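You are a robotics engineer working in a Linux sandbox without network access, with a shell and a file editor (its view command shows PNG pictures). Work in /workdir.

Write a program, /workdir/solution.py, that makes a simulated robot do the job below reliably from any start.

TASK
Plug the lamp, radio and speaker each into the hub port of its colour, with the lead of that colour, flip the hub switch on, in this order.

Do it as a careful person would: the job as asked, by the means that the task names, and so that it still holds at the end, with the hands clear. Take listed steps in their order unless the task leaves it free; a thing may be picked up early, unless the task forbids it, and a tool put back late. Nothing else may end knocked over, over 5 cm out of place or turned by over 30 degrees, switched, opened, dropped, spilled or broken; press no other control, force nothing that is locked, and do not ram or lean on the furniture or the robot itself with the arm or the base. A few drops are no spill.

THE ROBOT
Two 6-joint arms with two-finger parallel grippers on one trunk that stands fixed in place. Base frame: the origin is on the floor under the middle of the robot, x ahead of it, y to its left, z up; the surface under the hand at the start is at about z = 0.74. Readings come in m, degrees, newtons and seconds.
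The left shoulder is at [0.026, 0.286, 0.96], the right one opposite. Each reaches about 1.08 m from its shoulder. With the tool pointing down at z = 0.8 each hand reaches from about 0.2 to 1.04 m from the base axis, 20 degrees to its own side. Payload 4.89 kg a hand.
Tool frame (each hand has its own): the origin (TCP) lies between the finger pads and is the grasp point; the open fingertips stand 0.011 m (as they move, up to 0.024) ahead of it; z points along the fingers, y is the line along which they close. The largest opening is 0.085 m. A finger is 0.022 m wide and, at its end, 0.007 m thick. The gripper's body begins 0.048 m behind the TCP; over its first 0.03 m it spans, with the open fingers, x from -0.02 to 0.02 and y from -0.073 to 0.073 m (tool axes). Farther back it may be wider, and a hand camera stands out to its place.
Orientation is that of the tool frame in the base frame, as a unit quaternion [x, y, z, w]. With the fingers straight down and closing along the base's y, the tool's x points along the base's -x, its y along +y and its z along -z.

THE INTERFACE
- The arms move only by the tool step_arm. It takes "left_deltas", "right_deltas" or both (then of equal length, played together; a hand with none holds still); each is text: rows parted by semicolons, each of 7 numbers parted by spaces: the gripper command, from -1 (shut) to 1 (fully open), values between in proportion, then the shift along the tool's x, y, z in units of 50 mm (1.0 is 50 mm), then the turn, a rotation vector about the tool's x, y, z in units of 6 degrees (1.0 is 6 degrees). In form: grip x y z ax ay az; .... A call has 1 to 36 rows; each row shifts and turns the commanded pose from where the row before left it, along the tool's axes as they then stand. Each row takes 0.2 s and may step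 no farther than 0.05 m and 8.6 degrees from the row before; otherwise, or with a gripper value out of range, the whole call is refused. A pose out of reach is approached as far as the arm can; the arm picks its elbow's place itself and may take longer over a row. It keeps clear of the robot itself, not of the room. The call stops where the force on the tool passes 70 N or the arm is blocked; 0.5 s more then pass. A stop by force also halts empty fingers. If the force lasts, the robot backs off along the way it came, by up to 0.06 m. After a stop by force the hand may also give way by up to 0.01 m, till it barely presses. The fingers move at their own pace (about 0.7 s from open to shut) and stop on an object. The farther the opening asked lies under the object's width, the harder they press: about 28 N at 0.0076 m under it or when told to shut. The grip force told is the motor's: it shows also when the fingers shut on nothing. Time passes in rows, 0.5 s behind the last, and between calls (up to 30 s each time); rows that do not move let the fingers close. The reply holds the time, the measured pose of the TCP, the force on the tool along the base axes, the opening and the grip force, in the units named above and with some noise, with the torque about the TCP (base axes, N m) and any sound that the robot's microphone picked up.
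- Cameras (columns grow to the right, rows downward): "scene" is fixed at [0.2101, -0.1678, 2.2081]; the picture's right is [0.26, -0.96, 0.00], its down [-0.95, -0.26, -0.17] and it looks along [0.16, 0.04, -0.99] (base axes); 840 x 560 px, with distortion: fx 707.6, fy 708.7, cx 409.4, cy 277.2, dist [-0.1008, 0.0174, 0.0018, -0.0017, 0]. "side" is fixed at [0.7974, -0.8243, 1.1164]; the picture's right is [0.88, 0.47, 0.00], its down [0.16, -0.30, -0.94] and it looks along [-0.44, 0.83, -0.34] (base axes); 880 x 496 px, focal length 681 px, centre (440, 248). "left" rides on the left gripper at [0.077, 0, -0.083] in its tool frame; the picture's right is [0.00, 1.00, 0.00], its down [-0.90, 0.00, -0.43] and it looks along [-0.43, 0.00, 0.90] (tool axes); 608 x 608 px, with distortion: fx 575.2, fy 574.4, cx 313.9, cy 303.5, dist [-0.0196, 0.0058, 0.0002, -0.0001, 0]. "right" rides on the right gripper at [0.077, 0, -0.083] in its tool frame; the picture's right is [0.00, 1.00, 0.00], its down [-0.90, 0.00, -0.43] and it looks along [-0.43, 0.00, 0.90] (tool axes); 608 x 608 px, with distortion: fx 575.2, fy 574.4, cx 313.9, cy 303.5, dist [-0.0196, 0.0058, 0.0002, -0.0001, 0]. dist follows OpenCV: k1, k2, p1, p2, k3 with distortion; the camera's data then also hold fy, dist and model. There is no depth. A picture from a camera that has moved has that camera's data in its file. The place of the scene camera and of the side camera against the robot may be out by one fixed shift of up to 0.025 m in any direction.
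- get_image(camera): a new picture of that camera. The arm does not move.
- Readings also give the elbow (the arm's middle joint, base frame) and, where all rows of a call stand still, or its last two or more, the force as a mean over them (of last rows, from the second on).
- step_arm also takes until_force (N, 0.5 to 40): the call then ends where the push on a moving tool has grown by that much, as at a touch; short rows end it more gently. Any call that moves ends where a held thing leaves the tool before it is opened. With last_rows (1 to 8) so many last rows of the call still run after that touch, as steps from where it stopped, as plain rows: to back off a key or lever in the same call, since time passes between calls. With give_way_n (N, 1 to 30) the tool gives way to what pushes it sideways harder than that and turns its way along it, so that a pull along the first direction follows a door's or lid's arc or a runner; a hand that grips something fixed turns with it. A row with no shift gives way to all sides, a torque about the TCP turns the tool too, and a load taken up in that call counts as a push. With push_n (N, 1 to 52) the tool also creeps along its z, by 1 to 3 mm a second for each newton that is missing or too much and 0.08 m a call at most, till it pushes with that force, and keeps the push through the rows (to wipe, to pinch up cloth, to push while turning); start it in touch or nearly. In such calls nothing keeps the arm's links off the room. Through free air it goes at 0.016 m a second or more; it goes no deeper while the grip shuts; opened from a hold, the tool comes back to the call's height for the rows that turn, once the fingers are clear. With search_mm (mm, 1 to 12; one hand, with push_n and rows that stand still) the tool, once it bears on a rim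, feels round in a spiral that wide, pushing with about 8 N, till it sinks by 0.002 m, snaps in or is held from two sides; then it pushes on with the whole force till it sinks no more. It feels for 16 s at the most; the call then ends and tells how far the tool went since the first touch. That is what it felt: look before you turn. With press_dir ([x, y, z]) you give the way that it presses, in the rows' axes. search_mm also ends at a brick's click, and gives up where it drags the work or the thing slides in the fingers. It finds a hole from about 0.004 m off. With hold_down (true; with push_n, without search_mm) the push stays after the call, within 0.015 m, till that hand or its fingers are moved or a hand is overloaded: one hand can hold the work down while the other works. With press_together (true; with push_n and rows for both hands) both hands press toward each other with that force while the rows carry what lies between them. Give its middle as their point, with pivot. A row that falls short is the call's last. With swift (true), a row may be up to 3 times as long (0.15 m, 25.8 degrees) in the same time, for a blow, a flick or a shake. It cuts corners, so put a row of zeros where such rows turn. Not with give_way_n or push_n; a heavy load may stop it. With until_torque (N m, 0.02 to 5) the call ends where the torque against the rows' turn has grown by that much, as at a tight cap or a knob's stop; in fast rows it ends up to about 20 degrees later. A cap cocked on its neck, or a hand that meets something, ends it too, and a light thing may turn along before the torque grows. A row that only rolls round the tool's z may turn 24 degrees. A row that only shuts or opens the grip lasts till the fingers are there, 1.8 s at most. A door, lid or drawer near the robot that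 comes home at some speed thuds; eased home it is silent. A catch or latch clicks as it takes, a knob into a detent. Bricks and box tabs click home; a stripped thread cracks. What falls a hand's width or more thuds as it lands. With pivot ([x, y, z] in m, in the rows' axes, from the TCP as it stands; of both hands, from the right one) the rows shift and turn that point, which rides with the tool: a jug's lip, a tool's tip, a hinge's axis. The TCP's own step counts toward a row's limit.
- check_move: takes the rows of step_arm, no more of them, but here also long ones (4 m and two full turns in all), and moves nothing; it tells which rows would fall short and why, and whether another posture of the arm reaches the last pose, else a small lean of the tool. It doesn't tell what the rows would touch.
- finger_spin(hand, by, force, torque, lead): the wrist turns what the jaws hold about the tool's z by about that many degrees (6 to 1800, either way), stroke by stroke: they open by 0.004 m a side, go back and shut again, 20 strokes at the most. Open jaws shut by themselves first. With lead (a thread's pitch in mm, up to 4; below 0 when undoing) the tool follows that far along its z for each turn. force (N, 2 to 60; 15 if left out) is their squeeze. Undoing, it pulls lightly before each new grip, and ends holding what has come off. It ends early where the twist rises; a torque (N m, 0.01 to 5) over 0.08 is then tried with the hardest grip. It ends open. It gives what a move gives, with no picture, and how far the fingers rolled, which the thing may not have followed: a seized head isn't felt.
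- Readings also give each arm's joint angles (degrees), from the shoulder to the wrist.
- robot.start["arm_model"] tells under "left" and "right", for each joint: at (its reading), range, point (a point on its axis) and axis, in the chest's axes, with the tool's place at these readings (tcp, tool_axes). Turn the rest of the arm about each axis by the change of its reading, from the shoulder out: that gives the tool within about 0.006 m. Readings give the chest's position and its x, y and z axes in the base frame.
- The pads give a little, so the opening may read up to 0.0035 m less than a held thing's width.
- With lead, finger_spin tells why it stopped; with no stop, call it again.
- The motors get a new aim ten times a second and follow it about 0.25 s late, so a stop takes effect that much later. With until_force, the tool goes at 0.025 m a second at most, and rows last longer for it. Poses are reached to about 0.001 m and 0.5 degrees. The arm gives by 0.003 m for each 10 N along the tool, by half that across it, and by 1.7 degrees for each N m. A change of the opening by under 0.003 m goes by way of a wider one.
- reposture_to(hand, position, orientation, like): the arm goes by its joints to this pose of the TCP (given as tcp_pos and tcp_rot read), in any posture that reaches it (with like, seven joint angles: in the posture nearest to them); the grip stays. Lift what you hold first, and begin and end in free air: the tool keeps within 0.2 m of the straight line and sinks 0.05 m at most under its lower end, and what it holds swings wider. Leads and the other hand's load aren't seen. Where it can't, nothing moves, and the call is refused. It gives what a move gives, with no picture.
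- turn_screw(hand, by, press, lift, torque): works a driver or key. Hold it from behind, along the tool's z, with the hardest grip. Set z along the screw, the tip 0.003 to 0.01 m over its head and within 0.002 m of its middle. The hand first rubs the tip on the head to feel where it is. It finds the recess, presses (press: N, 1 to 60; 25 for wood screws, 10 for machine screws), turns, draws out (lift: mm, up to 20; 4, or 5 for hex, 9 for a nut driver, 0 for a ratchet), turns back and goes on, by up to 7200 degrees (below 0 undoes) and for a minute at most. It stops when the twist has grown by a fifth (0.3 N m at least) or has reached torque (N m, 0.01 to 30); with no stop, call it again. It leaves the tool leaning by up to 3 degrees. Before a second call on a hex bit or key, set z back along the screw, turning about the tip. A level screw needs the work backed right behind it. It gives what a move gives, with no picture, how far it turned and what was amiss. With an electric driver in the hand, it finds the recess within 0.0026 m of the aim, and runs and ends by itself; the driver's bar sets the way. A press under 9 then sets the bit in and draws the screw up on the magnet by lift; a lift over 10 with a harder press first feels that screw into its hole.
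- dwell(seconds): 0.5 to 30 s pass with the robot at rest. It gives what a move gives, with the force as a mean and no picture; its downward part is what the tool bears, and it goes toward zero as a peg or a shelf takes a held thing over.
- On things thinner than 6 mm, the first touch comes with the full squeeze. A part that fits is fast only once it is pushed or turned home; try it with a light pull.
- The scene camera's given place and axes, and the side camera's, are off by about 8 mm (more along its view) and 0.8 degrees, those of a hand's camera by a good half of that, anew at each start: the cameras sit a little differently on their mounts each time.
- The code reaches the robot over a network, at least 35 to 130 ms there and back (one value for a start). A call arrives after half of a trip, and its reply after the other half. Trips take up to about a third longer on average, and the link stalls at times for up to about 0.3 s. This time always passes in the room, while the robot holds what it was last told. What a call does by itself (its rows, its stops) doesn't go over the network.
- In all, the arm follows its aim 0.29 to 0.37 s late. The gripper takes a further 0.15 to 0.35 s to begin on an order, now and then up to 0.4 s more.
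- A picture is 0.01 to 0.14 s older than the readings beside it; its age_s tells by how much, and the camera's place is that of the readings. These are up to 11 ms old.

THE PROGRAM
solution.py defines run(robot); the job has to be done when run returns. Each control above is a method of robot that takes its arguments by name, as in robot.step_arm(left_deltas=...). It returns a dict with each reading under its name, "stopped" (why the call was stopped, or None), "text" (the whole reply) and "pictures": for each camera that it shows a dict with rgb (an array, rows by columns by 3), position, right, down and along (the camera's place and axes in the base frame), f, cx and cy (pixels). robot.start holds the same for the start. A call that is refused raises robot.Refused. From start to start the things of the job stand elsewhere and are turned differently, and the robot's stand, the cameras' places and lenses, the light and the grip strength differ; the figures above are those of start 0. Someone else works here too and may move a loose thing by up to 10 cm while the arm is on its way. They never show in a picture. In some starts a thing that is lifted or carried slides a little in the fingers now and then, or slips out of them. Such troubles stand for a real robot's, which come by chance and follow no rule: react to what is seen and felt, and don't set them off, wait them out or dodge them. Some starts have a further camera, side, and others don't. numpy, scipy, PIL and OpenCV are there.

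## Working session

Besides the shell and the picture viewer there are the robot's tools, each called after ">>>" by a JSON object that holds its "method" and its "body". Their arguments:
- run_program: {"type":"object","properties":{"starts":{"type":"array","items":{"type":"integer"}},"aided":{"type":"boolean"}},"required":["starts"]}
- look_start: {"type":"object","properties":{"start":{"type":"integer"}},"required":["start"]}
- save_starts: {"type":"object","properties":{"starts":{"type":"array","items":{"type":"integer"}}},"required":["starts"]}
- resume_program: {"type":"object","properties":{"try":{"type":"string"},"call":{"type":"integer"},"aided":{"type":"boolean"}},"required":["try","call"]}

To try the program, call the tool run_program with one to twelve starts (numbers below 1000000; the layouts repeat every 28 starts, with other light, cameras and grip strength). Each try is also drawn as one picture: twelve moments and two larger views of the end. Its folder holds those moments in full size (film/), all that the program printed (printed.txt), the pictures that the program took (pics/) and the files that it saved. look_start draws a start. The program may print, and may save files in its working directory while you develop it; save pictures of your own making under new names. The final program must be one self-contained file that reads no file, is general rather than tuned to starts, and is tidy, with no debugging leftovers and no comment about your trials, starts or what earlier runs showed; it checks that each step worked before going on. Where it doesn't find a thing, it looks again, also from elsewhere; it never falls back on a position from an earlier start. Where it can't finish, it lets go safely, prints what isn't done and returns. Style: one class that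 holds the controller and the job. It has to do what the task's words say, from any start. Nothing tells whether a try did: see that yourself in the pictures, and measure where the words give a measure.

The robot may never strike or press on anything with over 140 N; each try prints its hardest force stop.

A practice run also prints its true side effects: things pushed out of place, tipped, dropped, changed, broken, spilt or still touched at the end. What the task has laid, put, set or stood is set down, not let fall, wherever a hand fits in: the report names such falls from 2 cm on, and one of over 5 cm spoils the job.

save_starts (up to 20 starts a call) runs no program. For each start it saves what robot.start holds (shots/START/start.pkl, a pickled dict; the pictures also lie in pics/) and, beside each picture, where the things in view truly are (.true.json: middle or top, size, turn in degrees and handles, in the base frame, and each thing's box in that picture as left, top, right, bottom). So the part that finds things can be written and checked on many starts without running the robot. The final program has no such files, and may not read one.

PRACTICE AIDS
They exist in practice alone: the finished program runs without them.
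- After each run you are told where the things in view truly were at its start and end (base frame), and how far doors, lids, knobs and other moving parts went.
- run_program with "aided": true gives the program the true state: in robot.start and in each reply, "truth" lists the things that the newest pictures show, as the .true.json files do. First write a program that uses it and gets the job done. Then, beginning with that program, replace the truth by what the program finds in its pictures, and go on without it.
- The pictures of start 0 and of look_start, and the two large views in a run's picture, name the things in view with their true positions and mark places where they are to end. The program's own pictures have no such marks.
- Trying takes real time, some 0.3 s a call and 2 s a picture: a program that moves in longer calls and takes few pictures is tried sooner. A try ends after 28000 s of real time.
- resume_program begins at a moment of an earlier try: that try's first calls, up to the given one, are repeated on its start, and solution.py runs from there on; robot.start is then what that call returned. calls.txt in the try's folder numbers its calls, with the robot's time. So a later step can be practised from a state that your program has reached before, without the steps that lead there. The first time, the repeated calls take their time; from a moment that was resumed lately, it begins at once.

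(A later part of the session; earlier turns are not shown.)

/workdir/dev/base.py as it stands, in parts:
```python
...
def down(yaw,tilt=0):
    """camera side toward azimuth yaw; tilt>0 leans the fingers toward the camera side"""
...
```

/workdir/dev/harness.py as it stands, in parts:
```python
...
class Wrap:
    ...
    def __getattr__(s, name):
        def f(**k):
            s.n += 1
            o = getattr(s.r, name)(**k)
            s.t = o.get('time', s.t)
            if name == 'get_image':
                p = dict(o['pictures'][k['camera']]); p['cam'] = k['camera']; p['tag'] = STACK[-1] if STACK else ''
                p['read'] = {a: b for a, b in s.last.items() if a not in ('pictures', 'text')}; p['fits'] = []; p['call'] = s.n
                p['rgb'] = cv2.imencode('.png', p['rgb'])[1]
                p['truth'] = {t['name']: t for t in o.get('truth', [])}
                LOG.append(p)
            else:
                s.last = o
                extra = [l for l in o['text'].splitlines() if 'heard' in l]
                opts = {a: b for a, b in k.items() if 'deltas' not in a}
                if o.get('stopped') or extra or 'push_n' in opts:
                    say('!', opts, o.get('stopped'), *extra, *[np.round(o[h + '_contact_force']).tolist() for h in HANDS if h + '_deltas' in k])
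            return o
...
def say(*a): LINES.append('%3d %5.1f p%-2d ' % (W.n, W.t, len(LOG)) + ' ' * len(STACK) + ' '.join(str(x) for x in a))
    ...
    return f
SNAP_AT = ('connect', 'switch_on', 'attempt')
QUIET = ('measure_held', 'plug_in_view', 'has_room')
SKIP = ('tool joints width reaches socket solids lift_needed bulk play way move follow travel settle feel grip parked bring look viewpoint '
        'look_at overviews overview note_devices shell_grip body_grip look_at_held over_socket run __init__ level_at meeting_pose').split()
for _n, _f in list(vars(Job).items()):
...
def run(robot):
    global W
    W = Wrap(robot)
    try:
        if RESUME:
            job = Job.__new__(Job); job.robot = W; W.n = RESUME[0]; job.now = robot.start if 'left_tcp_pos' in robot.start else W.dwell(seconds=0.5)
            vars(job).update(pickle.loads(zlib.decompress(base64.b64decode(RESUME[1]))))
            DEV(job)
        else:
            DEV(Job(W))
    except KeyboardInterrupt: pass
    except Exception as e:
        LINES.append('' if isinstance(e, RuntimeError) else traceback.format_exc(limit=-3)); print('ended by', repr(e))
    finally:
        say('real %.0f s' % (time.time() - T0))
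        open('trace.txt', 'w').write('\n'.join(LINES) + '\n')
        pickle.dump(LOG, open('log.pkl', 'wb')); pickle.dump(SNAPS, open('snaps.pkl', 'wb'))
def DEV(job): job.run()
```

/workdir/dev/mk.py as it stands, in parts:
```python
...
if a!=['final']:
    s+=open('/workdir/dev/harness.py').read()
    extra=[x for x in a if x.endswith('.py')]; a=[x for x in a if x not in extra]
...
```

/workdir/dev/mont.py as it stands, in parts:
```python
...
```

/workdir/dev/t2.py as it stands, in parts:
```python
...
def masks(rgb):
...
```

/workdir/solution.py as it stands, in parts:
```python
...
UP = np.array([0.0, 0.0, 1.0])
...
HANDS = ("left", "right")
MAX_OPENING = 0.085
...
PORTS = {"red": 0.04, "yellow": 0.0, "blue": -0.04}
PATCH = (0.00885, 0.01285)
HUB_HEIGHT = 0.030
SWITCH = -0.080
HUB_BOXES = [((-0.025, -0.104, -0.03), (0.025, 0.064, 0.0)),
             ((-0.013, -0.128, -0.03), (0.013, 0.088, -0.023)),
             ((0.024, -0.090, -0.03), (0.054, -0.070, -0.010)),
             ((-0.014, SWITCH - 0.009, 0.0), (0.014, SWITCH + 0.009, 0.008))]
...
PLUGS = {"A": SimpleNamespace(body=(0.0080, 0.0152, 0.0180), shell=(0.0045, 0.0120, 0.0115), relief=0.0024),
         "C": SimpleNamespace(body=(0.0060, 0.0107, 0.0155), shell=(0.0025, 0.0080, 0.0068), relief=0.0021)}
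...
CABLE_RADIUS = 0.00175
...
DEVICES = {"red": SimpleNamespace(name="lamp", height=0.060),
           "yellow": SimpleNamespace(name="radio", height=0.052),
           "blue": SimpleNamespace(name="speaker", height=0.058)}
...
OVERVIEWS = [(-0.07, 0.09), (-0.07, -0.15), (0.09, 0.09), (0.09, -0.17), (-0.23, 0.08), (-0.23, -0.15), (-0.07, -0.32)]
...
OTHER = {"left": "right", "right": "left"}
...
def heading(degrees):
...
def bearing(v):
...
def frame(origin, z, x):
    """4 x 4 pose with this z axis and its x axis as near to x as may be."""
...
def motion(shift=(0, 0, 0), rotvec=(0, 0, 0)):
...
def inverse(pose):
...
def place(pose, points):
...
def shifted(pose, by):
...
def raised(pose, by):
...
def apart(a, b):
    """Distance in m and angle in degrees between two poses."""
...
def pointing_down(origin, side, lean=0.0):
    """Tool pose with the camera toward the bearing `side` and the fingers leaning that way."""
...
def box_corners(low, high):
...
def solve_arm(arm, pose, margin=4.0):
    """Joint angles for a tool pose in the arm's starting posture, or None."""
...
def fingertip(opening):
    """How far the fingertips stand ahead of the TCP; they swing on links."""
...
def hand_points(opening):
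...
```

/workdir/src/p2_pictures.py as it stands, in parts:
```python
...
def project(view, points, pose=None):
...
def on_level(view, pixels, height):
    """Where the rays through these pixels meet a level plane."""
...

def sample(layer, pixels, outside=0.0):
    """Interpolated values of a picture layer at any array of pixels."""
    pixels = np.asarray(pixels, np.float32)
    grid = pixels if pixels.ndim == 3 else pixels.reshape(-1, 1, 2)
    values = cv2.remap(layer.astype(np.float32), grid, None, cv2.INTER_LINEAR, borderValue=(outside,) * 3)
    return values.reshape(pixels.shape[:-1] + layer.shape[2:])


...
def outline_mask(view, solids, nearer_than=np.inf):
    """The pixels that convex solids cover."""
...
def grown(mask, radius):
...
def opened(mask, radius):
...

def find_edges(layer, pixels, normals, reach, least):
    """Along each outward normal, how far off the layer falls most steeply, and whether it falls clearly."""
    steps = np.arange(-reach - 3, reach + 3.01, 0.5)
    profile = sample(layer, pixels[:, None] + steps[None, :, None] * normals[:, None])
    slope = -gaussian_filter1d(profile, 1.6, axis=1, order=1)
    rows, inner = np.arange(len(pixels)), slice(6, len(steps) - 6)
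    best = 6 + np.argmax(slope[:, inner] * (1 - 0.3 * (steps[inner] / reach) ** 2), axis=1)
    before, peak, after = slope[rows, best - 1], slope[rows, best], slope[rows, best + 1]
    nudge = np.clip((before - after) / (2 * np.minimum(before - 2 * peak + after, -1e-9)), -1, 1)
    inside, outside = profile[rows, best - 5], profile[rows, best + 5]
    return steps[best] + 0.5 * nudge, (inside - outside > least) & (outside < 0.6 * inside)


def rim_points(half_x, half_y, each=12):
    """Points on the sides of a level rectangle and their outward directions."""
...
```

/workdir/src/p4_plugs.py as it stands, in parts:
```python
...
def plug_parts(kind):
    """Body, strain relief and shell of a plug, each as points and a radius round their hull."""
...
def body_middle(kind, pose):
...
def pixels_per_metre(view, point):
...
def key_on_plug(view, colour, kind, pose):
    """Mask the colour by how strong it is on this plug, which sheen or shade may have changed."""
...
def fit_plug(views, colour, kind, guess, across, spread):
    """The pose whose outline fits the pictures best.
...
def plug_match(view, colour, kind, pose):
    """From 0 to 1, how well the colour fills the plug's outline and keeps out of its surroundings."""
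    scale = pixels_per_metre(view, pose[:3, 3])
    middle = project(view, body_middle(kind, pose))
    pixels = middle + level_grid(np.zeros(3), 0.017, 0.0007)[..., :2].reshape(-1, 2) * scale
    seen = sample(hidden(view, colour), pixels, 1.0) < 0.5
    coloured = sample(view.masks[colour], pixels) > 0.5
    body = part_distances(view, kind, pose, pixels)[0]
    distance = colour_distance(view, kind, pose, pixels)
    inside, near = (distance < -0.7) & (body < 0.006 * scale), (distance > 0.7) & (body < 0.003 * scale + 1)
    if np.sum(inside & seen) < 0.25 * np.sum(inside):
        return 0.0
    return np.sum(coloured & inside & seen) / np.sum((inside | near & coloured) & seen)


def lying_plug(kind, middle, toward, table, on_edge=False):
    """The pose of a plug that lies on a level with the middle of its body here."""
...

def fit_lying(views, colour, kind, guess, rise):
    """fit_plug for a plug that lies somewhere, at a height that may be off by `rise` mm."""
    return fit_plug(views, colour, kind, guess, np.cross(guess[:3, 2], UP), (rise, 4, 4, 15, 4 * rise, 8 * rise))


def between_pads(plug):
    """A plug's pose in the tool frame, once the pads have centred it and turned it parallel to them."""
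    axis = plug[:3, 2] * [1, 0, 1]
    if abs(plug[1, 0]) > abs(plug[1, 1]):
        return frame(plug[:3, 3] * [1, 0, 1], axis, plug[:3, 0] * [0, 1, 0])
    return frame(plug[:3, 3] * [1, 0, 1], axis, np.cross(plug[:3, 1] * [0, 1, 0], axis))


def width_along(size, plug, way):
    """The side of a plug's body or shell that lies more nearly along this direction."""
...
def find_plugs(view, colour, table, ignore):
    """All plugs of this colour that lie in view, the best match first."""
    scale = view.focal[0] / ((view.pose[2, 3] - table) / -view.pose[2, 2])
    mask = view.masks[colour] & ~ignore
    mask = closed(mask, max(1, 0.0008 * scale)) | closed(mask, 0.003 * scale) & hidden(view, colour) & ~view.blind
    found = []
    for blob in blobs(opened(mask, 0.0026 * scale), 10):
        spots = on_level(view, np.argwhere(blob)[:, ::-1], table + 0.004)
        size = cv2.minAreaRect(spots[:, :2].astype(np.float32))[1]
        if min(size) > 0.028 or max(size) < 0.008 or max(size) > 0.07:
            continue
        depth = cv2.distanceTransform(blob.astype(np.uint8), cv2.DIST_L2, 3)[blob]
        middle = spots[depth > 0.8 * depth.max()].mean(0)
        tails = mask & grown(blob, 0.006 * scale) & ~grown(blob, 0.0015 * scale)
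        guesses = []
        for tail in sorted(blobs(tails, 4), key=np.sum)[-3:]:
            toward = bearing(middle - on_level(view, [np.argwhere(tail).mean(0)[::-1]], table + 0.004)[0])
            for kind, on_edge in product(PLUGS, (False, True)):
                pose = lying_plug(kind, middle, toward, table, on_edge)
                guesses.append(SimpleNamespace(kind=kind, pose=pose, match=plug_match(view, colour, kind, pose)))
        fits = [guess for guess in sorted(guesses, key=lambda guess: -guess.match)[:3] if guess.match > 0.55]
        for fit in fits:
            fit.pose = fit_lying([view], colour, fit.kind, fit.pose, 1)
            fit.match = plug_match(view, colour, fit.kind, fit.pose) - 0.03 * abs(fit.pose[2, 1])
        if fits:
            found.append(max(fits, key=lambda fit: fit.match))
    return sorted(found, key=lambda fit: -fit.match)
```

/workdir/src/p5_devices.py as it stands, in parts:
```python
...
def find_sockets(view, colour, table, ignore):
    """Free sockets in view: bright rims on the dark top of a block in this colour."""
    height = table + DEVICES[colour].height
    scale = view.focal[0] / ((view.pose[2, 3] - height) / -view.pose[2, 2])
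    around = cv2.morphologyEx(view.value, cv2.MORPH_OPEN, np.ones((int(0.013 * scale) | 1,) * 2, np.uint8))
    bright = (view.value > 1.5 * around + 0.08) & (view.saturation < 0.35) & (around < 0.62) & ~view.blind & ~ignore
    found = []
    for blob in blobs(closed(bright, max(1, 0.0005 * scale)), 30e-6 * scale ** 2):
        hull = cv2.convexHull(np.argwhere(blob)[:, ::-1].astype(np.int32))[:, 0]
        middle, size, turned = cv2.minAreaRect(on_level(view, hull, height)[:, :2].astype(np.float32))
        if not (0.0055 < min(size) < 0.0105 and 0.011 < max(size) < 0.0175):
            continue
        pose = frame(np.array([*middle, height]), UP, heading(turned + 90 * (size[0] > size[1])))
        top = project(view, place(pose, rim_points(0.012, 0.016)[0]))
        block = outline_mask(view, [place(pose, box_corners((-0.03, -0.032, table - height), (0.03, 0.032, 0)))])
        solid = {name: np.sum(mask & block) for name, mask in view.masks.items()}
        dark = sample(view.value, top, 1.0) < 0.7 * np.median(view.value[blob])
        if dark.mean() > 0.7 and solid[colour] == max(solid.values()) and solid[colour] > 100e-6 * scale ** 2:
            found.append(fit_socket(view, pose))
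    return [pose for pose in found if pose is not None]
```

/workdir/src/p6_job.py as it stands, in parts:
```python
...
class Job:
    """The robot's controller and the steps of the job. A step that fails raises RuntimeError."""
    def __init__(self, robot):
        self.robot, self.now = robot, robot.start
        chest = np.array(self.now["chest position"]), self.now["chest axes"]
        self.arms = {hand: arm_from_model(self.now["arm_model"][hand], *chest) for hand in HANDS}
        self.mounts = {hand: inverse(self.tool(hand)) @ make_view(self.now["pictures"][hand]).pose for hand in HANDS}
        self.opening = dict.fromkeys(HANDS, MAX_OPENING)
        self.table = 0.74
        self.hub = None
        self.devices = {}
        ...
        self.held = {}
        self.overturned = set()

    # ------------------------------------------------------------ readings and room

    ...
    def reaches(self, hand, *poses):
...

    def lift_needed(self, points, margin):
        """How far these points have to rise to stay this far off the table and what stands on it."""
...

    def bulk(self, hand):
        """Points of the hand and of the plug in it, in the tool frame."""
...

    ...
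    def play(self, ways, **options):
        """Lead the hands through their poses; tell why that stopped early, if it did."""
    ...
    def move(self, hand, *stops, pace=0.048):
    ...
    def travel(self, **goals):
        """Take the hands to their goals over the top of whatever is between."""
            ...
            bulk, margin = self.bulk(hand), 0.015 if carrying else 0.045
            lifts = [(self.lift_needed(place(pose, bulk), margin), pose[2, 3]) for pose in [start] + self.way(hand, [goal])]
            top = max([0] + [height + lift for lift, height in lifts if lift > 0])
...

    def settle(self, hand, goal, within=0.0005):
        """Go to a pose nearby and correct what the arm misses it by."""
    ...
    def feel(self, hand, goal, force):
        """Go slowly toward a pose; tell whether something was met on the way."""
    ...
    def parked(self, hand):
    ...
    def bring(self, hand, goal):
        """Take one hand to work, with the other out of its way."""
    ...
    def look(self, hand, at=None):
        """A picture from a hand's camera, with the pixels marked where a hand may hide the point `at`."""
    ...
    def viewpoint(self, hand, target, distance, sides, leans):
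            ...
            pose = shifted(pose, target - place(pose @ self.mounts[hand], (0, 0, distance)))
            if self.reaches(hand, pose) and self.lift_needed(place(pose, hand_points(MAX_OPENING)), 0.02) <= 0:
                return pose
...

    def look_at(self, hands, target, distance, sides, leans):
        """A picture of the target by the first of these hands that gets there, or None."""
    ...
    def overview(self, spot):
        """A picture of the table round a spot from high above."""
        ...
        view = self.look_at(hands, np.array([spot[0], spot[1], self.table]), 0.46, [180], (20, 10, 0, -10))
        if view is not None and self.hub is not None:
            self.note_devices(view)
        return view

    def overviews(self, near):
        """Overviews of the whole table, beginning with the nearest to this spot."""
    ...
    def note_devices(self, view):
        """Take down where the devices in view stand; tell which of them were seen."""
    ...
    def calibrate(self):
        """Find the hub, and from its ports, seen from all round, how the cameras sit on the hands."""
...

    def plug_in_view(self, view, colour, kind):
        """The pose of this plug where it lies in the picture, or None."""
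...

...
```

```bash
cd /workdir && python3 - <<'E'
p='/workdir/src/p4_plugs.py'; s=open(p).read()
a=s.index("def fit_lying("); b=s.index("def between_pads(")
s=s[:a]+'''def mean_match(views, colour, kind, pose):
    return np.mean([plug_match(view, colour, kind, pose) for view in views])


def fit_lying(views, colour, kind, guess, level):
    """A plug's pose on a level: flat on it, unless a tilted or raised one fits clearly better."""
    across = np.cross(guess[:3, 2], UP)
    free = fit_plug(views, colour, kind, guess, across, (2, 4, 4, 15, 8, 15))
    flat = lying_plug(kind, body_middle(kind, free), bearing(free[:3, 2]), level, abs(free[2, 0]) < 0.7)
    flat = fit_plug(views, colour, kind, flat, across, (0.1, 4, 4, 15, 0.3, 0.3))
    return flat if mean_match(views, colour, kind, flat) > mean_match(views, colour, kind, free) - 0.025 else free


def fit_held(views, colour, kind, guess, across):
    """A plug's pose between the pads: the guess, unless it has plainly slid."""
    for view in views:
        key_on_plug(view, colour, kind, guess)
    spread = (2, 0.6, 2, 1.5, 5, 1.5)
    fit = fit_plug(views, colour, kind, guess, across, spread)
    if np.linalg.norm(body_middle(kind, fit) - body_middle(kind, guess)) < 0.002 and apart(fit, guess)[1] < 7:
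        return guess
    axes = guess[:3, 2], np.cross(across, guess[:3, 2])
    fits = [fit_plug(views, colour, kind, shifted(guess, axis * by), across, spread)
            for axis, by in product(axes, (-0.005, 0.005))]
    return max([guess, fit] + fits, key=lambda pose: mean_match(views, colour, kind, pose))


'''+s[b:]
s=s.replace("fit.pose = fit_lying([view], colour, fit.kind, fit.pose, 1)","fit.pose = fit_plug([view], colour, fit.kind, fit.pose, np.cross(fit.pose[:3, 2], UP), (1, 4, 4, 15, 4, 8))")
s=s.rstrip()+'''


def cable_spots(view, mask, scale):
    """Pixels every few mm along a cable, each with the cable's direction in the picture."""
    thin = mask & ~grown(opened(mask, 0.0032 * scale), 0.004 * scale)
    pixels, spots = np.argwhere(thin)[:, ::-1].astype(float), []
    free = np.ones(len(pixels), bool)
    while free.any():
        distance = np.linalg.norm(pixels - pixels[np.argmax(free)], axis=1)
        free &= distance > 0.005 * scale
        near = pixels[distance < 0.009 * scale]
        if len(near) > 8:
            extent, axes = np.linalg.eigh(np.cov(near.T))
            if extent[1] > max(5 * extent[0], (0.003 * scale) ** 2):
                spots.append((near.mean(0), axes[:, 1]))
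    return spots


'''
open(p,'w').write(s)
p='/workdir/src/p2_pictures.py'; s=open(p).read()
s=s.replace('''def find_edges(''','''def coloured(view):
    """Pixels of any strong colour."""
    return (view.saturation > 0.4) & (view.saturation * view.value > 0.15) & ~view.blind


def find_edges(''')
s=s.replace('''def sample(''','''def level_scale(view, height):
    """Pixels per metre on a level plane, in the middle of the picture."""
    return view.focal[0] * -view.pose[2, 2] / (view.pose[2, 3] - height)


def sample(''')
open(p,'w').write(s)
p='/workdir/src/p4_plugs.py'; s=open(p).read()
s=s.replace("scale = view.focal[0] / ((view.pose[2, 3] - table) / -view.pose[2, 2])","scale = level_scale(view, table)")
open(p,'w').write(s)
p='/workdir/src/p5_devices.py'; s=open(p).read()
s=s.replace("scale = view.focal[0] / ((view.pose[2, 3] - height) / -view.pose[2, 2])","scale = level_scale(view, height)")
open(p,'w').write(s)

p='/workdir/src/p6_job.py'; s=open(p).read()
s=s.replace("        self.overturned = set()\n","        self.overturned = set()\n        self.scenes = []\n")
a=s.index("    def lift_needed("); b=s.index("    def bulk(")
s=s[:a]+'''    def lift_needed(self, points, beside, above):
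        """How far these points have to rise to keep these margins from the table and what stands on it."""
        lift = self.table + above - points[:, 2].min()
        for pose, low, high in self.solids():
            local = place(inverse(pose), points)
            over = np.all((local[:, :2] > np.array(low[:2]) - beside) & (local[:, :2] < np.array(high[:2]) + beside), 1)
            if over.any():
                lift = max(lift, high[2] + above - local[over, 2].min())
        return lift

    def surface(self, view, pixel):
        """The point on the table, the hub or a device that a pixel shows."""
        hits = [on_level(view, [pixel], self.table)[0]]
        for pose, low, high in self.solids():
            hit = on_level(view, [pixel], pose[2, 3] + high[2])[0]
            local = place(inverse(pose), hit)[:2]
            if np.all((local > low[:2]) & (local < high[:2])):
                hits.append(hit)
        return max(hits, key=lambda hit: hit[2])

'''+s[b:]
s=s.replace("self.lift_needed(place(pose, bulk), margin)","self.lift_needed(place(pose, bulk), margin, margin)")
s=s.replace("hand_points(MAX_OPENING)), 0.02)","hand_points(MAX_OPENING)), 0.02, 0.02)")
s=s.replace('''        if view is not None and self.hub is not None:
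            self.note_devices(view)
''','''        if view is not None and self.hub is not None:
            self.scenes = [view] + self.scenes[:2]
            self.note_devices(view)
''')
a=s.index("    def plug_in_view(")
s=s[:a]+'''    def port_mask(self, view):
        rim = rim_points(PATCH[0] + 0.002, PATCH[1] + 0.002)[0]
        rim = box_corners(rim.min(0), rim.max(0))
        return outline_mask(view, [place(self.socket(colour, "A"), rim) for colour in PORTS])

    def fixed_colour(self, view, colour):
        """The pixels in which this colour belongs to the hub, a device or a plug that is home."""
        solids = [place(self.socket(*key), box_corners((-0.007, -0.011, 0), (0.007, 0.011, 0.028)))
                  for key in self.seated if key[0] == colour]
        if colour in self.devices:
            pose = self.devices[colour]
            solids.append(place(pose, box_corners((-0.032, -0.031, self.table - pose[2, 3]), (0.032, 0.031, 0))))
        return self.port_mask(view) | outline_mask(view, solids)

    def plug_in_view(self, view, colour, kind):
        """The best match for this plug, lying on the table or on the hub, or None."""
        top = outline_mask(view, [place(self.hub, box_corners(HUB_BOXES[0][0][:2] + (0,), HUB_BOXES[0][1]))])
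        fits = []
        for level, elsewhere in ((self.table, top), (self.hub[2, 3], ~grown(top, 0.012 * level_scale(view, self.table)))):
            for fit in find_plugs(view, colour, level, self.fixed_colour(view, colour) | elsewhere):
                fit.level = level
                fits.append(fit)
        return max((fit for fit in fits if fit.kind == kind and fit.match > 0.7), key=lambda fit: fit.match, default=None)

    def find_plug(self, colour, kind):
        """A plug where it lies; after a vain search the likeliest match at the end of its cable, or None."""
        doubtful = []
        for view in self.overviews(place(self.hub, OVERVIEWS[kind == "C"] + (0,))):
            fit = self.plug_in_view(view, colour, kind)
            if fit is not None and fit.match > 0.88:
                return fit
            if fit is not None and self.has_cable(view, colour, body_middle(kind, fit.pose)):
                doubtful.append(fit)
        return max(doubtful, key=lambda fit: fit.match, default=None)

    def has_cable(self, view, colour, point):
        scale = pixels_per_metre(view, point)
        spots = cable_spots(view, view.masks[colour] & ~self.fixed_colour(view, colour), scale)
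        return sum(np.linalg.norm(pixel - project(view, point)) < 0.045 * scale for pixel, _ in spots) >= 3

    def find_device(self, colour):
        if colour not in self.devices:
            for _ in self.overviews(self.socket(colour, "A")[:3, 3] + (0.05, 2 * PORTS[colour], 0)):
                if colour in self.devices:
                    return
            raise RuntimeError(f"the {DEVICES[colour].name}'s socket was not found")

    def look_at_held(self, holder, hands):
        held = self.held[holder]
        return [self.look(hand, body_middle(held.kind, self.tool(holder) @ held.pose)) for hand in hands]

    def measure_held(self, hand):
        """Check with both cameras how the plug sits in the fingers."""
        held, tool, views = self.held[hand], self.tool(hand), self.look_at_held(hand, HANDS)
        plug = fit_held(views, held.colour, held.kind, tool @ held.pose, tool[:3, 1])
        if max(plug_match(view, held.colour, held.kind, plug) for view in views) < 0.7:
            raise RuntimeError("the plug is not seen in the fingers")
        held.pose = between_pads(inverse(tool) @ plug)
        held.seen = self.held_pixel(hand, views[HANDS.index(hand)])

    def held_pixel(self, hand, view):
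        """Where the plug's body shows in the picture of the hand that holds it."""
        held, tool = self.held[hand], self.tool(hand)
        key_on_plug(view, held.colour, held.kind, tool @ held.pose)
        plug = fit_plug([view], held.colour, held.kind, tool @ held.pose, tool[:3, 1], (0.3, 0.6, 4, 0.5, 0.5, 0.5))
        return project(view, body_middle(held.kind, plug))

    # ------------------------------------------------------------ picking a plug up

    def shell_grip(self, kind, plug):
        """The tool pose and the width at which a hand pinches a lying plug's shell from above."""
        toward = bearing(plug[:3, 2])
        width = width_along(PLUGS[kind].shell, plug, heading(toward + 90))
        origin = plug[:3, 3] + heading(toward) * 0.012
        origin[2] = place(plug, (0, 0, 0.004))[2] - 0.0045 + fingertip(width)
        return pointing_down(origin, toward), width

    def on_ground(self, grip, width):
        """This grip with its fingertips just clear of what is under them; None if that lifts it too far."""
        points = np.vstack([hand_points(width), hand_points(width + 0.009)])
        lift = self.lift_needed(place(grip, points), 0.0015, 0.0006)
        return raised(grip, max(lift, 0)) if lift < 0.0035 else None

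    def clutter(self, view, grip, opening, own):
        """The area of coloured things, other than the pixels `own`, on which the fingers would come down."""
        half, tips = opening / 2 + 0.007, fingertip(opening)
        ground = outline_mask(view, [place(grip, box_corners((-0.0115, -half, tips - 0.003), (0.0115, half, tips)))])
        return np.sum(ground & coloured(view) & ~own & ~self.port_mask(view)) / pixels_per_metre(view, grip[:3, 3]) ** 2

    def own_pixels(self, view, colour, plug):
        near = outline_mask(view, [place(plug, box_corners((-0.007, -0.011, -0.035), (0.007, 0.011, 0.012)))])
        return near & grown(view.masks[colour], 4)

    def clear_grip(self, view, colour, kind, plug):
        """The shell grip and its width, if the fingers have room there; else None."""
        grip, width = self.shell_grip(kind, plug)
        grip = self.on_ground(grip, width)
        if grip is None or abs(plug[2, 2]) > 0.35 or \\
                self.clutter(view, grip, width + 0.009, self.own_pixels(view, colour, plug)) > 5e-6:
            return None
        return grip, width

    def pinch(self, hand, grip, width, opening):
        """Come down on something of this width and shut the fingers on it."""
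        self.grip(hand, opening)
        self.settle(hand, raised(grip, 0.009), 0.0007)
        self.feel(hand, grip, 4)
        if self.tool(hand)[2, 3] > grip[2, 3] + 0.002:
            raise RuntimeError("the fingers met something on the way down")
        self.grip(hand, 0.0)
        if not max(width - 0.003, 0.0008) < self.width(hand) < width + 0.0025:
            raise RuntimeError("the fingers did not shut on it")

    def pick(self, hand, colour, kind, lying, above):
        """Pick a plug up by its shell, which leaves its body free for the other hand."""
        self.opening[hand] = 0.05
        self.move(hand, raised(self.shell_grip(kind, lying.pose)[0], 0.035))
        near = self.look(hand)
        key_on_plug(near, colour, kind, lying.pose)
        plug = fit_lying([above, near], colour, kind, lying.pose, lying.level)
        if plug_match(near, colour, kind, plug) < 0.8:
            raise RuntimeError("the plug has moved")
        grip, width = self.shell_grip(kind, plug)
        grip = self.on_ground(grip, width)
        if grip is None:
            raise RuntimeError("there is no room for the fingers")
        self.pinch(hand, grip, width, width + 0.009)
        self.held[hand] = SimpleNamespace(colour=colour, kind=kind, side=0, lean=0, trail=0.0,
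                                          pose=between_pads(inverse(self.tool(hand)) @ plug))

    # ------------------------------------------------------------ laying a plug in a better place

    def room_round(self, spots, colour):
        """How far these spots on the table are from anything but the lead of this colour."""
        room = np.full(len(spots), 0.015)
        for view in self.scenes[::-1]:
            foreign = opened(coloured(view) & ~grown(view.masks[colour], 3), 1)
            distance = cv2.distanceTransform((~foreign).astype(np.uint8), cv2.DIST_L2, 3)
            pixels = project(view, spots)
            seen = sample(grown(view.blind, 20), pixels, 1.0) < 0.5
            room[seen] = sample(distance, pixels)[seen] / level_scale(view, self.table)
        for pose, low, high in self.solids():
            local = place(inverse(pose), spots)[:, :2]
            room = np.minimum(room, np.linalg.norm(local - np.clip(local, low[:2], high[:2]), axis=1) - 0.015)
        return room

    def laying_way(self, hand, held, start):
        """Tool poses that lay the plug on the table where it has room and can be picked up, or None."""
        fast = [self.socket(*key)[:3, 3] for key in self.seated if key[0] == held.colour]
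        far_end = fast[0] if fast else place(self.hub, (-0.12, -0.35 if held.kind == "A" else 0.25, 0))
        spots = place(self.hub, [(x, y, -HUB_HEIGHT) for x, y in
                                 product(np.arange(-0.27, -0.06, 0.015), np.arange(-0.21, 0.15, 0.015))])
        length = np.linalg.norm((spots - far_end)[:, :2], axis=1)
        cost = 0.15 * np.linalg.norm(spots - start[:3, 3], axis=1) - np.minimum(self.room_round(spots, held.colour), 0.05)
        if fast:
            cost += 0.15 * np.abs(length - 0.18) + (length > 0.23)
        for spot, twist in product(spots[np.argsort(cost)[:120]], (0, 35, -35, 70, -70)):
            toward = bearing(spot - far_end) + twist
            end = pointing_down(np.zeros(3), toward + held.side, held.lean)
            end = shifted(end, spot - heading(toward) * (held.trail + 0.006) - (end @ held.pose)[:3, 3])
            points = np.vstack([hand_points(0.012), hand_points(0.03), place(held.pose, plug_parts(held.kind)[2][0])])
            lift = self.lift_needed(place(end, points), 0.01, 0.001)
            end = raised(end, lift)
            touch = shifted(end, heading(toward) * (held.trail + 0.015) + UP * (min(held.trail, 0.1) + 0.015))
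            plug = lying_plug(held.kind, spot, toward, self.table)
            if lift < 0.015 and self.reaches(hand, touch, end) and self.pickers(held.colour, held.kind, plug):
                return touch, end
        return None

    def set_down(self, hand):
        """Lay down what the hand holds, drawing it backward so that the cable trails behind the plug."""
        held = self.held[hand]
        way = self.laying_way(hand, held, self.tool(hand))
        if way is None:
            raise RuntimeError("there is no place to lay the plug")
        touch, end = way
        height = self.table + 0.075 + min(held.trail, 0.08)
        self.move(hand, raised(self.tool(hand), max(height - self.tool(hand)[2, 3], 0.01)), pace=0.02)
        self.travel(**{hand: raised(touch, max(height - touch[2, 3], 0))})
        self.move(hand, touch, raised(end, 0.005), pace=0.015)
        self.feel(hand, end, 3)
        self.let_go(hand)

    def let_go(self, hand):
        self.grip(hand, min(self.width(hand) + 0.012, MAX_OPENING))
        self.held.pop(hand, None)
        self.move(hand, raised(self.tool(hand), 0.05), pace=0.015)

    def lead_grips(self, view, colour, kind, near, plug):
        """Ways to take hold of a lead near one of its ends, as (cost, point, bearing toward that end, width)."""
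        offers, scale = [], level_scale(view, self.table)
        mask = view.masks[colour] & ~self.fixed_colour(view, colour)
        if plug is not None:
            toward = bearing(plug[:3, 2])
            offers.append((0.0, body_middle(kind, plug), toward, width_along(PLUGS[kind].body, plug, heading(toward + 90))))
        for pixel, along in cable_spots(view, mask, scale):
            point = self.surface(view, pixel) + UP * CABLE_RADIUS
            point = on_level(view, [pixel], point[2])[0]
            way = on_level(view, [pixel + 5 * along], point[2])[0] - point
            distance = np.linalg.norm(point - near)
            if distance > 0.026 or plug is None:
                offers.append((distance, point, bearing(way * np.sign(way @ (near - point) + 1e-9)), 2 * CABLE_RADIUS))
        return sorted(offers, key=lambda offer: offer[0])

    def relay(self, colour, kind, view, near, plug):
        """Take a lead by its plug or cable and lay that end down in a better place."""
        own, plans = grown(view.masks[colour], 4), []
        for distance, point, toward, width in self.lead_grips(view, colour, kind, near, plug)[:40]:
            opening = width + 0.011
            grip = self.on_ground(pointing_down(point + UP * (fingertip(width) - 0.004), toward), width + 0.002)
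            if grip is not None:
                cost = distance + 1500 * self.clutter(view, grip, opening + 0.002, own)
                plans.append((cost, distance, grip[:3, 3], point, toward, width, opening))
        for _, distance, origin, point, toward, width, opening in sorted(plans, key=lambda plan: plan[0])[:8]:
            for hand, side in product(self.hands_for(point), (0, 180)):
                grip = pointing_down(origin, toward + side)
                held = SimpleNamespace(colour=colour, kind=kind, side=side, lean=0, trail=distance,
                                       pose=inverse(grip) @ frame(point, heading(toward), UP))
                way = self.laying_way(hand, held, grip) if self.reaches(hand, grip, raised(grip, 0.1)) else None
                if way and abs(solve_arm(self.arms[hand], grip)[5] - solve_arm(self.arms[hand], way[1])[5]) < 3.3:
                    self.opening[hand] = opening
                    self.bring(hand, raised(grip, 0.05))
                    self.pinch(hand, grip, width, opening)
                    self.held[hand] = held
                    return self.set_down(hand)
        raise RuntimeError("the lead cannot be taken hold of")

    def hands_for(self, point):
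        return HANDS if point[1] > 0 else HANDS[::-1]

    # ------------------------------------------------------------ from hand to hand

    def body_grip(self, kind, plug, across):
        """The tool pose and the width at which a hand holds a plug's body from behind, its camera on top."""
        width = width_along(PLUGS[kind].body, plug, across)
        closing = plug[:3, int(width == PLUGS[kind].body[1])]
        side = np.cross(closing, plug[:3, 2])
        return frame(place(plug, (0, 0, -0.0035 - fingertip(width))), plug[:3, 2], side * np.sign(side[2])), width

    def meeting_pose(self, giver, near):
        """Where the giver holds the plug out, in front of the hub, so that both hands get there."""
        toward = 90 if giver == "left" else 270
        offers = [(np.hypot(x + 0.12, y) + abs(twist) / 400, x, y, twist) for x, y, twist in
                  product((-0.12, -0.16, -0.2), np.arange(-0.16, 0.17, 0.04), (0, 25, -25))]
        for _, x, y, twist in sorted(offers):
            spot = np.array([self.hub[0, 3] + x, near[1] + y, self.table + 0.115])
            pose = pointing_down(spot, toward + twist, -45)
            taker = pointing_down(place(pose, (-0.04, 0, 0.021)), toward + twist, 45)
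            if self.reaches(giver, pose, pose @ motion((0, 0, -0.09))) and \\
                    self.reaches(OTHER[giver], taker, taker @ motion((0, 0, -0.05))):
                return pose
        raise RuntimeError("the hands cannot meet")

    def hand_over(self, giver, near):
        """Pass the plug to the other hand, which takes it so that it points out between the fingers."""
        taker, held = OTHER[giver], self.held[giver]
        meeting, back = self.meeting_pose(giver, near), motion((0.008, 0, -0.04))
        self.move(giver, raised(self.tool(giver), 0.05), pace=0.02)
        self.travel(**{giver: meeting})
        self.opening[taker] = 0.042
        self.travel(**{taker: self.body_grip(held.kind, meeting @ held.pose, meeting[:3, 1])[0] @ back})
        self.measure_held(giver)
        grip, width = self.body_grip(held.kind, self.tool(giver) @ held.pose, meeting[:3, 1])
        if not 65 < np.degrees(np.arccos(grip[:3, 2] @ meeting[:3, 2])) < 125:
            raise RuntimeError("the plug has turned in the fingers")
        self.move(taker, grip @ motion((0, 0, -0.02)), grip @ motion((0, 0, -0.002)), pace=0.02)
        self.settle(taker, grip, 0.0007)
        self.grip(taker, 0.0)
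        if not -0.003 < self.width(taker) - width < 0.002:
            self.grip(taker, 0.042)
            self.move(taker, grip @ back)
            raise RuntimeError("the second hand did not shut on the plug's body")
        held.pose, held.lean = between_pads(inverse(self.tool(taker)) @ self.tool(giver) @ held.pose), 45
        self.held = {taker: held}
        self.grip(giver, 0.045)
        self.move(giver, self.tool(giver) @ motion((0.005, 0, -0.035)))
        held.showing = {hand: self.tool(hand) for hand in HANDS}
        self.inspect(taker)

    def inspect(self, hand):
        """With the hands as they stood after the handover, check the plug and send the free hand away."""
        other = OTHER[hand]
        self.measure_held(hand)
        self.opening[other] = MAX_OPENING
        self.travel(via=self.tool(other) @ motion((0, 0, -0.05)), **{other: self.parked(other)})

    # ------------------------------------------------------------ plugging in

    def over_socket(self, socket, kind, facing, in_hand, height):
        """The tool pose that holds a plug's tip this high over a socket, facing along or against its x."""
        origin = socket[:3, 3] + UP * (height + PLUGS[kind].shell[2])
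        return frame(origin, -UP, socket[:3, 0] * facing) @ inverse(in_hand)

    def facings(self, hand, colour, kind, in_hand):
        """The ways round in which this hand gets the plug into its socket, the likelier first."""
        socket, found = self.socket(colour, kind), {}
        for facing in (1, -1) if colour in self.overturned else (-1, 1):
            poses = [self.over_socket(socket, kind, facing, in_hand, height) for height in (0.03, -0.012)]
            if self.reaches(hand, *poses):
                found[facing] = poses[0][0, 0]
            elif kind == "A" and not found:
                return []
        return list(found) if kind == "A" else sorted(found, key=found.get)[:1]

    def pickers(self, colour, kind, plug):
        """The hands that get at a lying plug while the other one gets at its socket."""
        grip = self.shell_grip(kind, plug)[0]
        in_hand = inverse(self.body_grip(kind, plug @ motion(rotvec=(0, 0.01, 0)), grip[:3, 1])[0]) @ plug
        return [hand for hand in (HANDS if plug[1, 2] > 0 else HANDS[::-1])
                if self.reaches(hand, grip, raised(grip, 0.08)) and self.facings(OTHER[hand], colour, kind, in_hand)]

    def aim(self, hand, facing):
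        """Hold the plug over its socket and check that neither has moved."""
        held = self.held[hand]
        colour, kind = held.colour, held.kind
        for _ in range(3):
            self.travel(**{hand: self.over_socket(self.socket(colour, kind), kind, facing, held.pose, 0.025)})
            view = self.look_at_held(hand, [hand])[0]
            if kind == "C" and colour not in self.note_devices(view):
                del self.devices[colour]
                raise RuntimeError("the socket is not where it was")
            if np.linalg.norm(self.held_pixel(hand, view) - held.seen) < 6:
                return
            self.travel(**{hand: held.showing[hand]})
            self.opening[OTHER[hand]] = 0.045
            self.travel(**{OTHER[hand]: held.showing[OTHER[hand]] @ motion((0, 0, -0.01))})
            self.inspect(hand)
        raise RuntimeError("the plug keeps sliding in the fingers")

    def insert(self, hand):
        """Push the plug in the hand home; one that fits only one way round is turned if it has to be."""
        held = self.held[hand]
        colour, kind = held.colour, held.kind
        for facing in self.facings(hand, colour, kind, held.pose):
            self.aim(hand, facing)
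            socket = self.socket(colour, kind)
            self.settle(hand, self.over_socket(socket, kind, facing, held.pose, 0.003), 0.0006)
            self.play({hand: [self.tool(hand)] * 3}, push_n=20, search_mm=3)
            plug = self.tool(hand) @ held.pose
            if "snap" in self.now["text"] and plug[2, 3] - socket[2, 3] < 0.004:
                self.seated[colour, kind] = plug
                self.let_go(hand)
                self.opening[hand] = 0.04
                self.move(hand, raised(self.tool(hand), 0.03), pace=0.015)
                return
            self.move(hand, raised(self.tool(hand), 0.025), pace=0.01)
            if kind == "A":
                self.overturned ^= {colour}
        raise RuntimeError("the plug did not go in")

    def clear_socket(self, colour, kind):
        pass

    def attempt(self, colour, kind):
        """One go at a plug: it ends in its socket, or in a place where it is easier to pick up."""
        if kind == "C":
            self.find_device(colour)
        lying = self.find_plug(colour, kind)
        if lying is None:
            raise RuntimeError("the plug was not found")
        self.clear_socket(colour, kind)
        near, toward = body_middle(kind, lying.pose), bearing(lying.pose[:3, 2])
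        pickers = self.pickers(colour, kind, lying.pose)
        above = self.look_at(pickers + list(self.hands_for(near)), near, 0.2, [toward, toward + 180, 180], (22, 10, 0, -10))
        if above is None:
            raise RuntimeError("the plug is out of reach")
        seen = self.plug_in_view(above, colour, kind)
        if seen is None and lying.match > 0.88:
            raise RuntimeError("the plug is not where it was")
        plug = seen.pose if seen is not None and seen.match > 0.88 else None
        if plug is None or not pickers or not self.clear_grip(above, colour, kind, plug):
            return self.relay(colour, kind, above, near, plug)
        self.pick(pickers[0], colour, kind, seen, above)
        self.hand_over(pickers[0], (self.socket(colour, kind) + self.socket(colour, "A"))[:3, 3] / 2)
        self.insert(OTHER[pickers[0]])

    def recover(self):
        """After a step has failed: lay down what is still held, and open the hands."""
        for hand in sorted(HANDS, key=lambda hand: hand in self.held):
            try:
                if hand in self.held and self.width(hand) > 0.001:
                    self.set_down(hand)
            except RuntimeError as trouble:
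                print(f"  while laying the plug down: {trouble}")
            try:
                if self.opening[hand] < 0.035:
                    self.let_go(hand)
                self.opening[hand] = MAX_OPENING if self.tool(hand)[2, 3] > self.table + 0.12 else self.opening[hand]
                self.travel(**{hand: self.parked(hand)})
            except RuntimeError as trouble:
                print(f"  while clearing the {hand} hand: {trouble}")

    def connect(self, colour, kind):
        for _ in range(7):
            try:
                self.attempt(colour, kind)
            except RuntimeError as trouble:
                print(f"{colour} USB-{kind} plug: {trouble}")
                self.recover()
            if (colour, kind) in self.seated:
                return
        raise RuntimeError(f"the {colour} USB-{kind} plug could not be plugged in")

    # ------------------------------------------------------------ the switch

    def switch_on(self):
        rocker = place(self.hub, (0, SWITCH, 0))
        self.look_at(self.hands_for(rocker), rocker, 0.2, [270, 90], (-10, 0, 10))
        for hand, side in product(self.hands_for(rocker), (270, 90)):
            press = pointing_down(place(self.hub, (0.0125, SWITCH, 0.0007 + fingertip(0))), side)
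            if self.reaches(hand, press, raised(press, 0.1)):
                break
        self.opening[hand] = 0.0
        self.bring(hand, raised(press, 0.06))
        self.settle(hand, raised(press, 0.014), 0.001)
        for force in (2, 8):
            self.feel(hand, press, force)
            print(self.tool(hand)[2, 3] - press[2, 3], self.now["text"][-80:])
        self.move(hand, raised(press, 0.06), pace=0.02)
        self.look_at(self.hands_for(rocker), rocker, 0.2, [270, 90], (-10, 0, 10))

    def run(self):
        if self.hub is None:
            self.calibrate()
        for colour, kind in product(PORTS, PLUGS):
            if (colour, kind) not in self.seated:
                self.connect(colour, kind)
        self.switch_on()
        self.travel(**{hand: self.parked(hand) for hand in HANDS})
        self.overview(place(self.hub, (0.02, 0.04, 0)))
        self.overview(place(self.hub, (0.02, -0.15, 0)))


def run(robot):
    Job(robot).run()
'''
s=s.replace("        self.travel(via=self.tool(other) @ motion((0, 0, -0.05)), **{other: self.parked(other)})","        self.move(other, self.tool(other) @ motion((0, 0, -0.05)), self.parked(other))")
open(p,'w').write(s)
p='/workdir/dev/harness.py'; s=open(p).read()
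s=s.replace("'arms')","'arms')").replace("SNAP_AT = ('connect', 'switch_on', 'attempt')","SNAP_AT = ('switch_on', 'attempt')")
s=s.replace("QUIET = ('measure_held', 'plug_in_view', 'has_room')","QUIET = ('plug_in_view', 'clear_grip', 'held_pixel', 'measure_held')")
s=s.replace("run __init__ level_at meeting_pose'","run __init__ meeting_pose surface port_mask fixed_colour has_cable on_ground clutter own_pixels room_round laying_way lead_grips hands_for facings pickers connect let_go inspect pinch find_hub'")
s=s.replace("job.robot = W; W.n","job.robot = W; job.scenes = []; W.n")
s=s.replace("def DEV(job)",'''_lah = Job.look_at_held
def _lah2(self, hand, hands):
    views = _lah(self, hand, hands); h = self.held[hand]; pose = self.tool(hand) @ h.pose
    for v in views: v.log['prior'] = (h.colour, h.kind, pose, hand)
    t = views[-1].log['truth'].get(f'{h.colour} lead usb-{h.kind.lower()} plug')
    if t:
        c = place(pose, (0, 0, PLUGS[h.kind].shell[2] - t['size'][2] / 2))
        say('truth', np.round(pose[:3, :3].T @ (t['centre'] - c) * 1e3, 1), 'tilt %.0f' % (t['tilt'] - 90 - np.degrees(np.arcsin(pose[2, 2]))))
    return views
Job.look_at_held = _lah2
def DEV(job)''')
s=s.replace("say('!', opts, o.get('stopped'), *extra","say('!', *opts.values(), (o.get('stopped') or '').replace('stopped in row', '').replace('; the commanded pose is now the measured one', '').replace('it sank and bears again, or is held from two sides', 'sank'), *extra")
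open(p,'w').write(s)
E
python3 dev/mk.py && cat > dev/lint.py <<'E'
import ast,builtins,sys
src=open('/workdir/solution.py').read().split('# ====================')[0]; t=ast.parse(src)
g=set(dir(builtins))
for n in t.body:
    if isinstance(n,(ast.FunctionDef,ast.ClassDef)): g.add(n.name)
    elif isinstance(n,(ast.Import,ast.ImportFrom)): g|={(a.asname or a.name) for a in n.names}
    elif isinstance(n,ast.Assign): g|={x.id for x in ast.walk(n.targets[0]) if isinstance(x,ast.Name)}
funcs=[n for n in t.body if isinstance(n,ast.FunctionDef)]; cls=[n for n in t.body if isinstance(n,ast.ClassDef)][0]
meths=[n for n in cls.body if isinstance(n,ast.FunctionDef)]
attrs={m.name for m in meths}|{x.attr for x in ast.walk(cls) if isinstance(x,ast.Attribute) and isinstance(x.ctx,ast.Store)}
used=set()
for f in funcs+meths:
    loc={x.id for x in ast.walk(f) if isinstance(x,ast.Name) and isinstance(x.ctx,ast.Store)}|{x.arg for x in ast.walk(f) if isinstance(x,ast.arg)}|{x.name for x in ast.walk(f) if isinstance(x,(ast.FunctionDef,ast.ExceptHandler)) and x is not f}
    ld={x.id for x in ast.walk(f) if isinstance(x,ast.Name) and isinstance(x.ctx,ast.Load)}
    for x in ld-loc-g: print('undefined',f.name,x)
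    for x in (loc&g)-set(dir(builtins)): print('shadow',f.name,x)
    for x in loc-ld-{'_','self'}: print('unused local',f.name,x)
    for x in ast.walk(f):
        if isinstance(x,ast.Attribute) and isinstance(x.value,ast.Name) and x.value.id=='self' and x.attr not in attrs: print('no attr',f.name,x.attr)
used={x.id for x in ast.walk(t) if isinstance(x,ast.Name) and isinstance(x.ctx,ast.Load)}|{x.attr for x in ast.walk(t) if isinstance(x,ast.Attribute) and isinstance(x.ctx,ast.Load)}
print('unused',[x for x in (g-set(dir(builtins)))|attrs if x not in used and x!='__init__'])
print('lines',src.count('\n'),'long',[i+1 for i,l in enumerate(src.split('\n')) if len(l)>120])
E
python3 dev/lint.py
```

```text
shadow plug_match coloured
unused local cable_spots view
unused local clear_socket kind
unused local clear_socket colour
unused ['plug_tip', 'LEAD_LENGTH']
lines 1382 long [496, 794, 821, 863, 932, 964, 968, 1099, 1140, 1309]
```

```bash
cd /workdir && sed -i 's/coloured = sample(view.masks\[colour\], pixels) > 0.5/filled = sample(view.masks[colour], pixels) > 0.5/; s/return np.sum(coloured & inside & seen) \/ np.sum((inside | near & coloured) & seen)/return np.sum(filled \& inside \& seen) \/ np.sum((inside | near \& filled) \& seen)/; s/def cable_spots(view, mask, scale)/def cable_spots(mask, scale)/' src/p4_plugs.py && sed -i 's/cable_spots(view, /cable_spots(/' src/p6_job.py && wc -l src/* && python3 dev/mk.py && python3 dev/lint.py
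```

```text
   54 src/p0_head.py
  185 src/p1_geometry.py
  141 src/p2_pictures.py
   60 src/p3_hub.py
  210 src/p4_plugs.py
   44 src/p5_devices.py
  686 src/p6_job.py
 1380 total
unused local clear_socket kind
unused local clear_socket colour
unused ['LEAD_LENGTH', 'plug_tip']
lines 1382 long [496, 794, 821, 863, 932, 964, 968, 1099, 1140, 1309]
```

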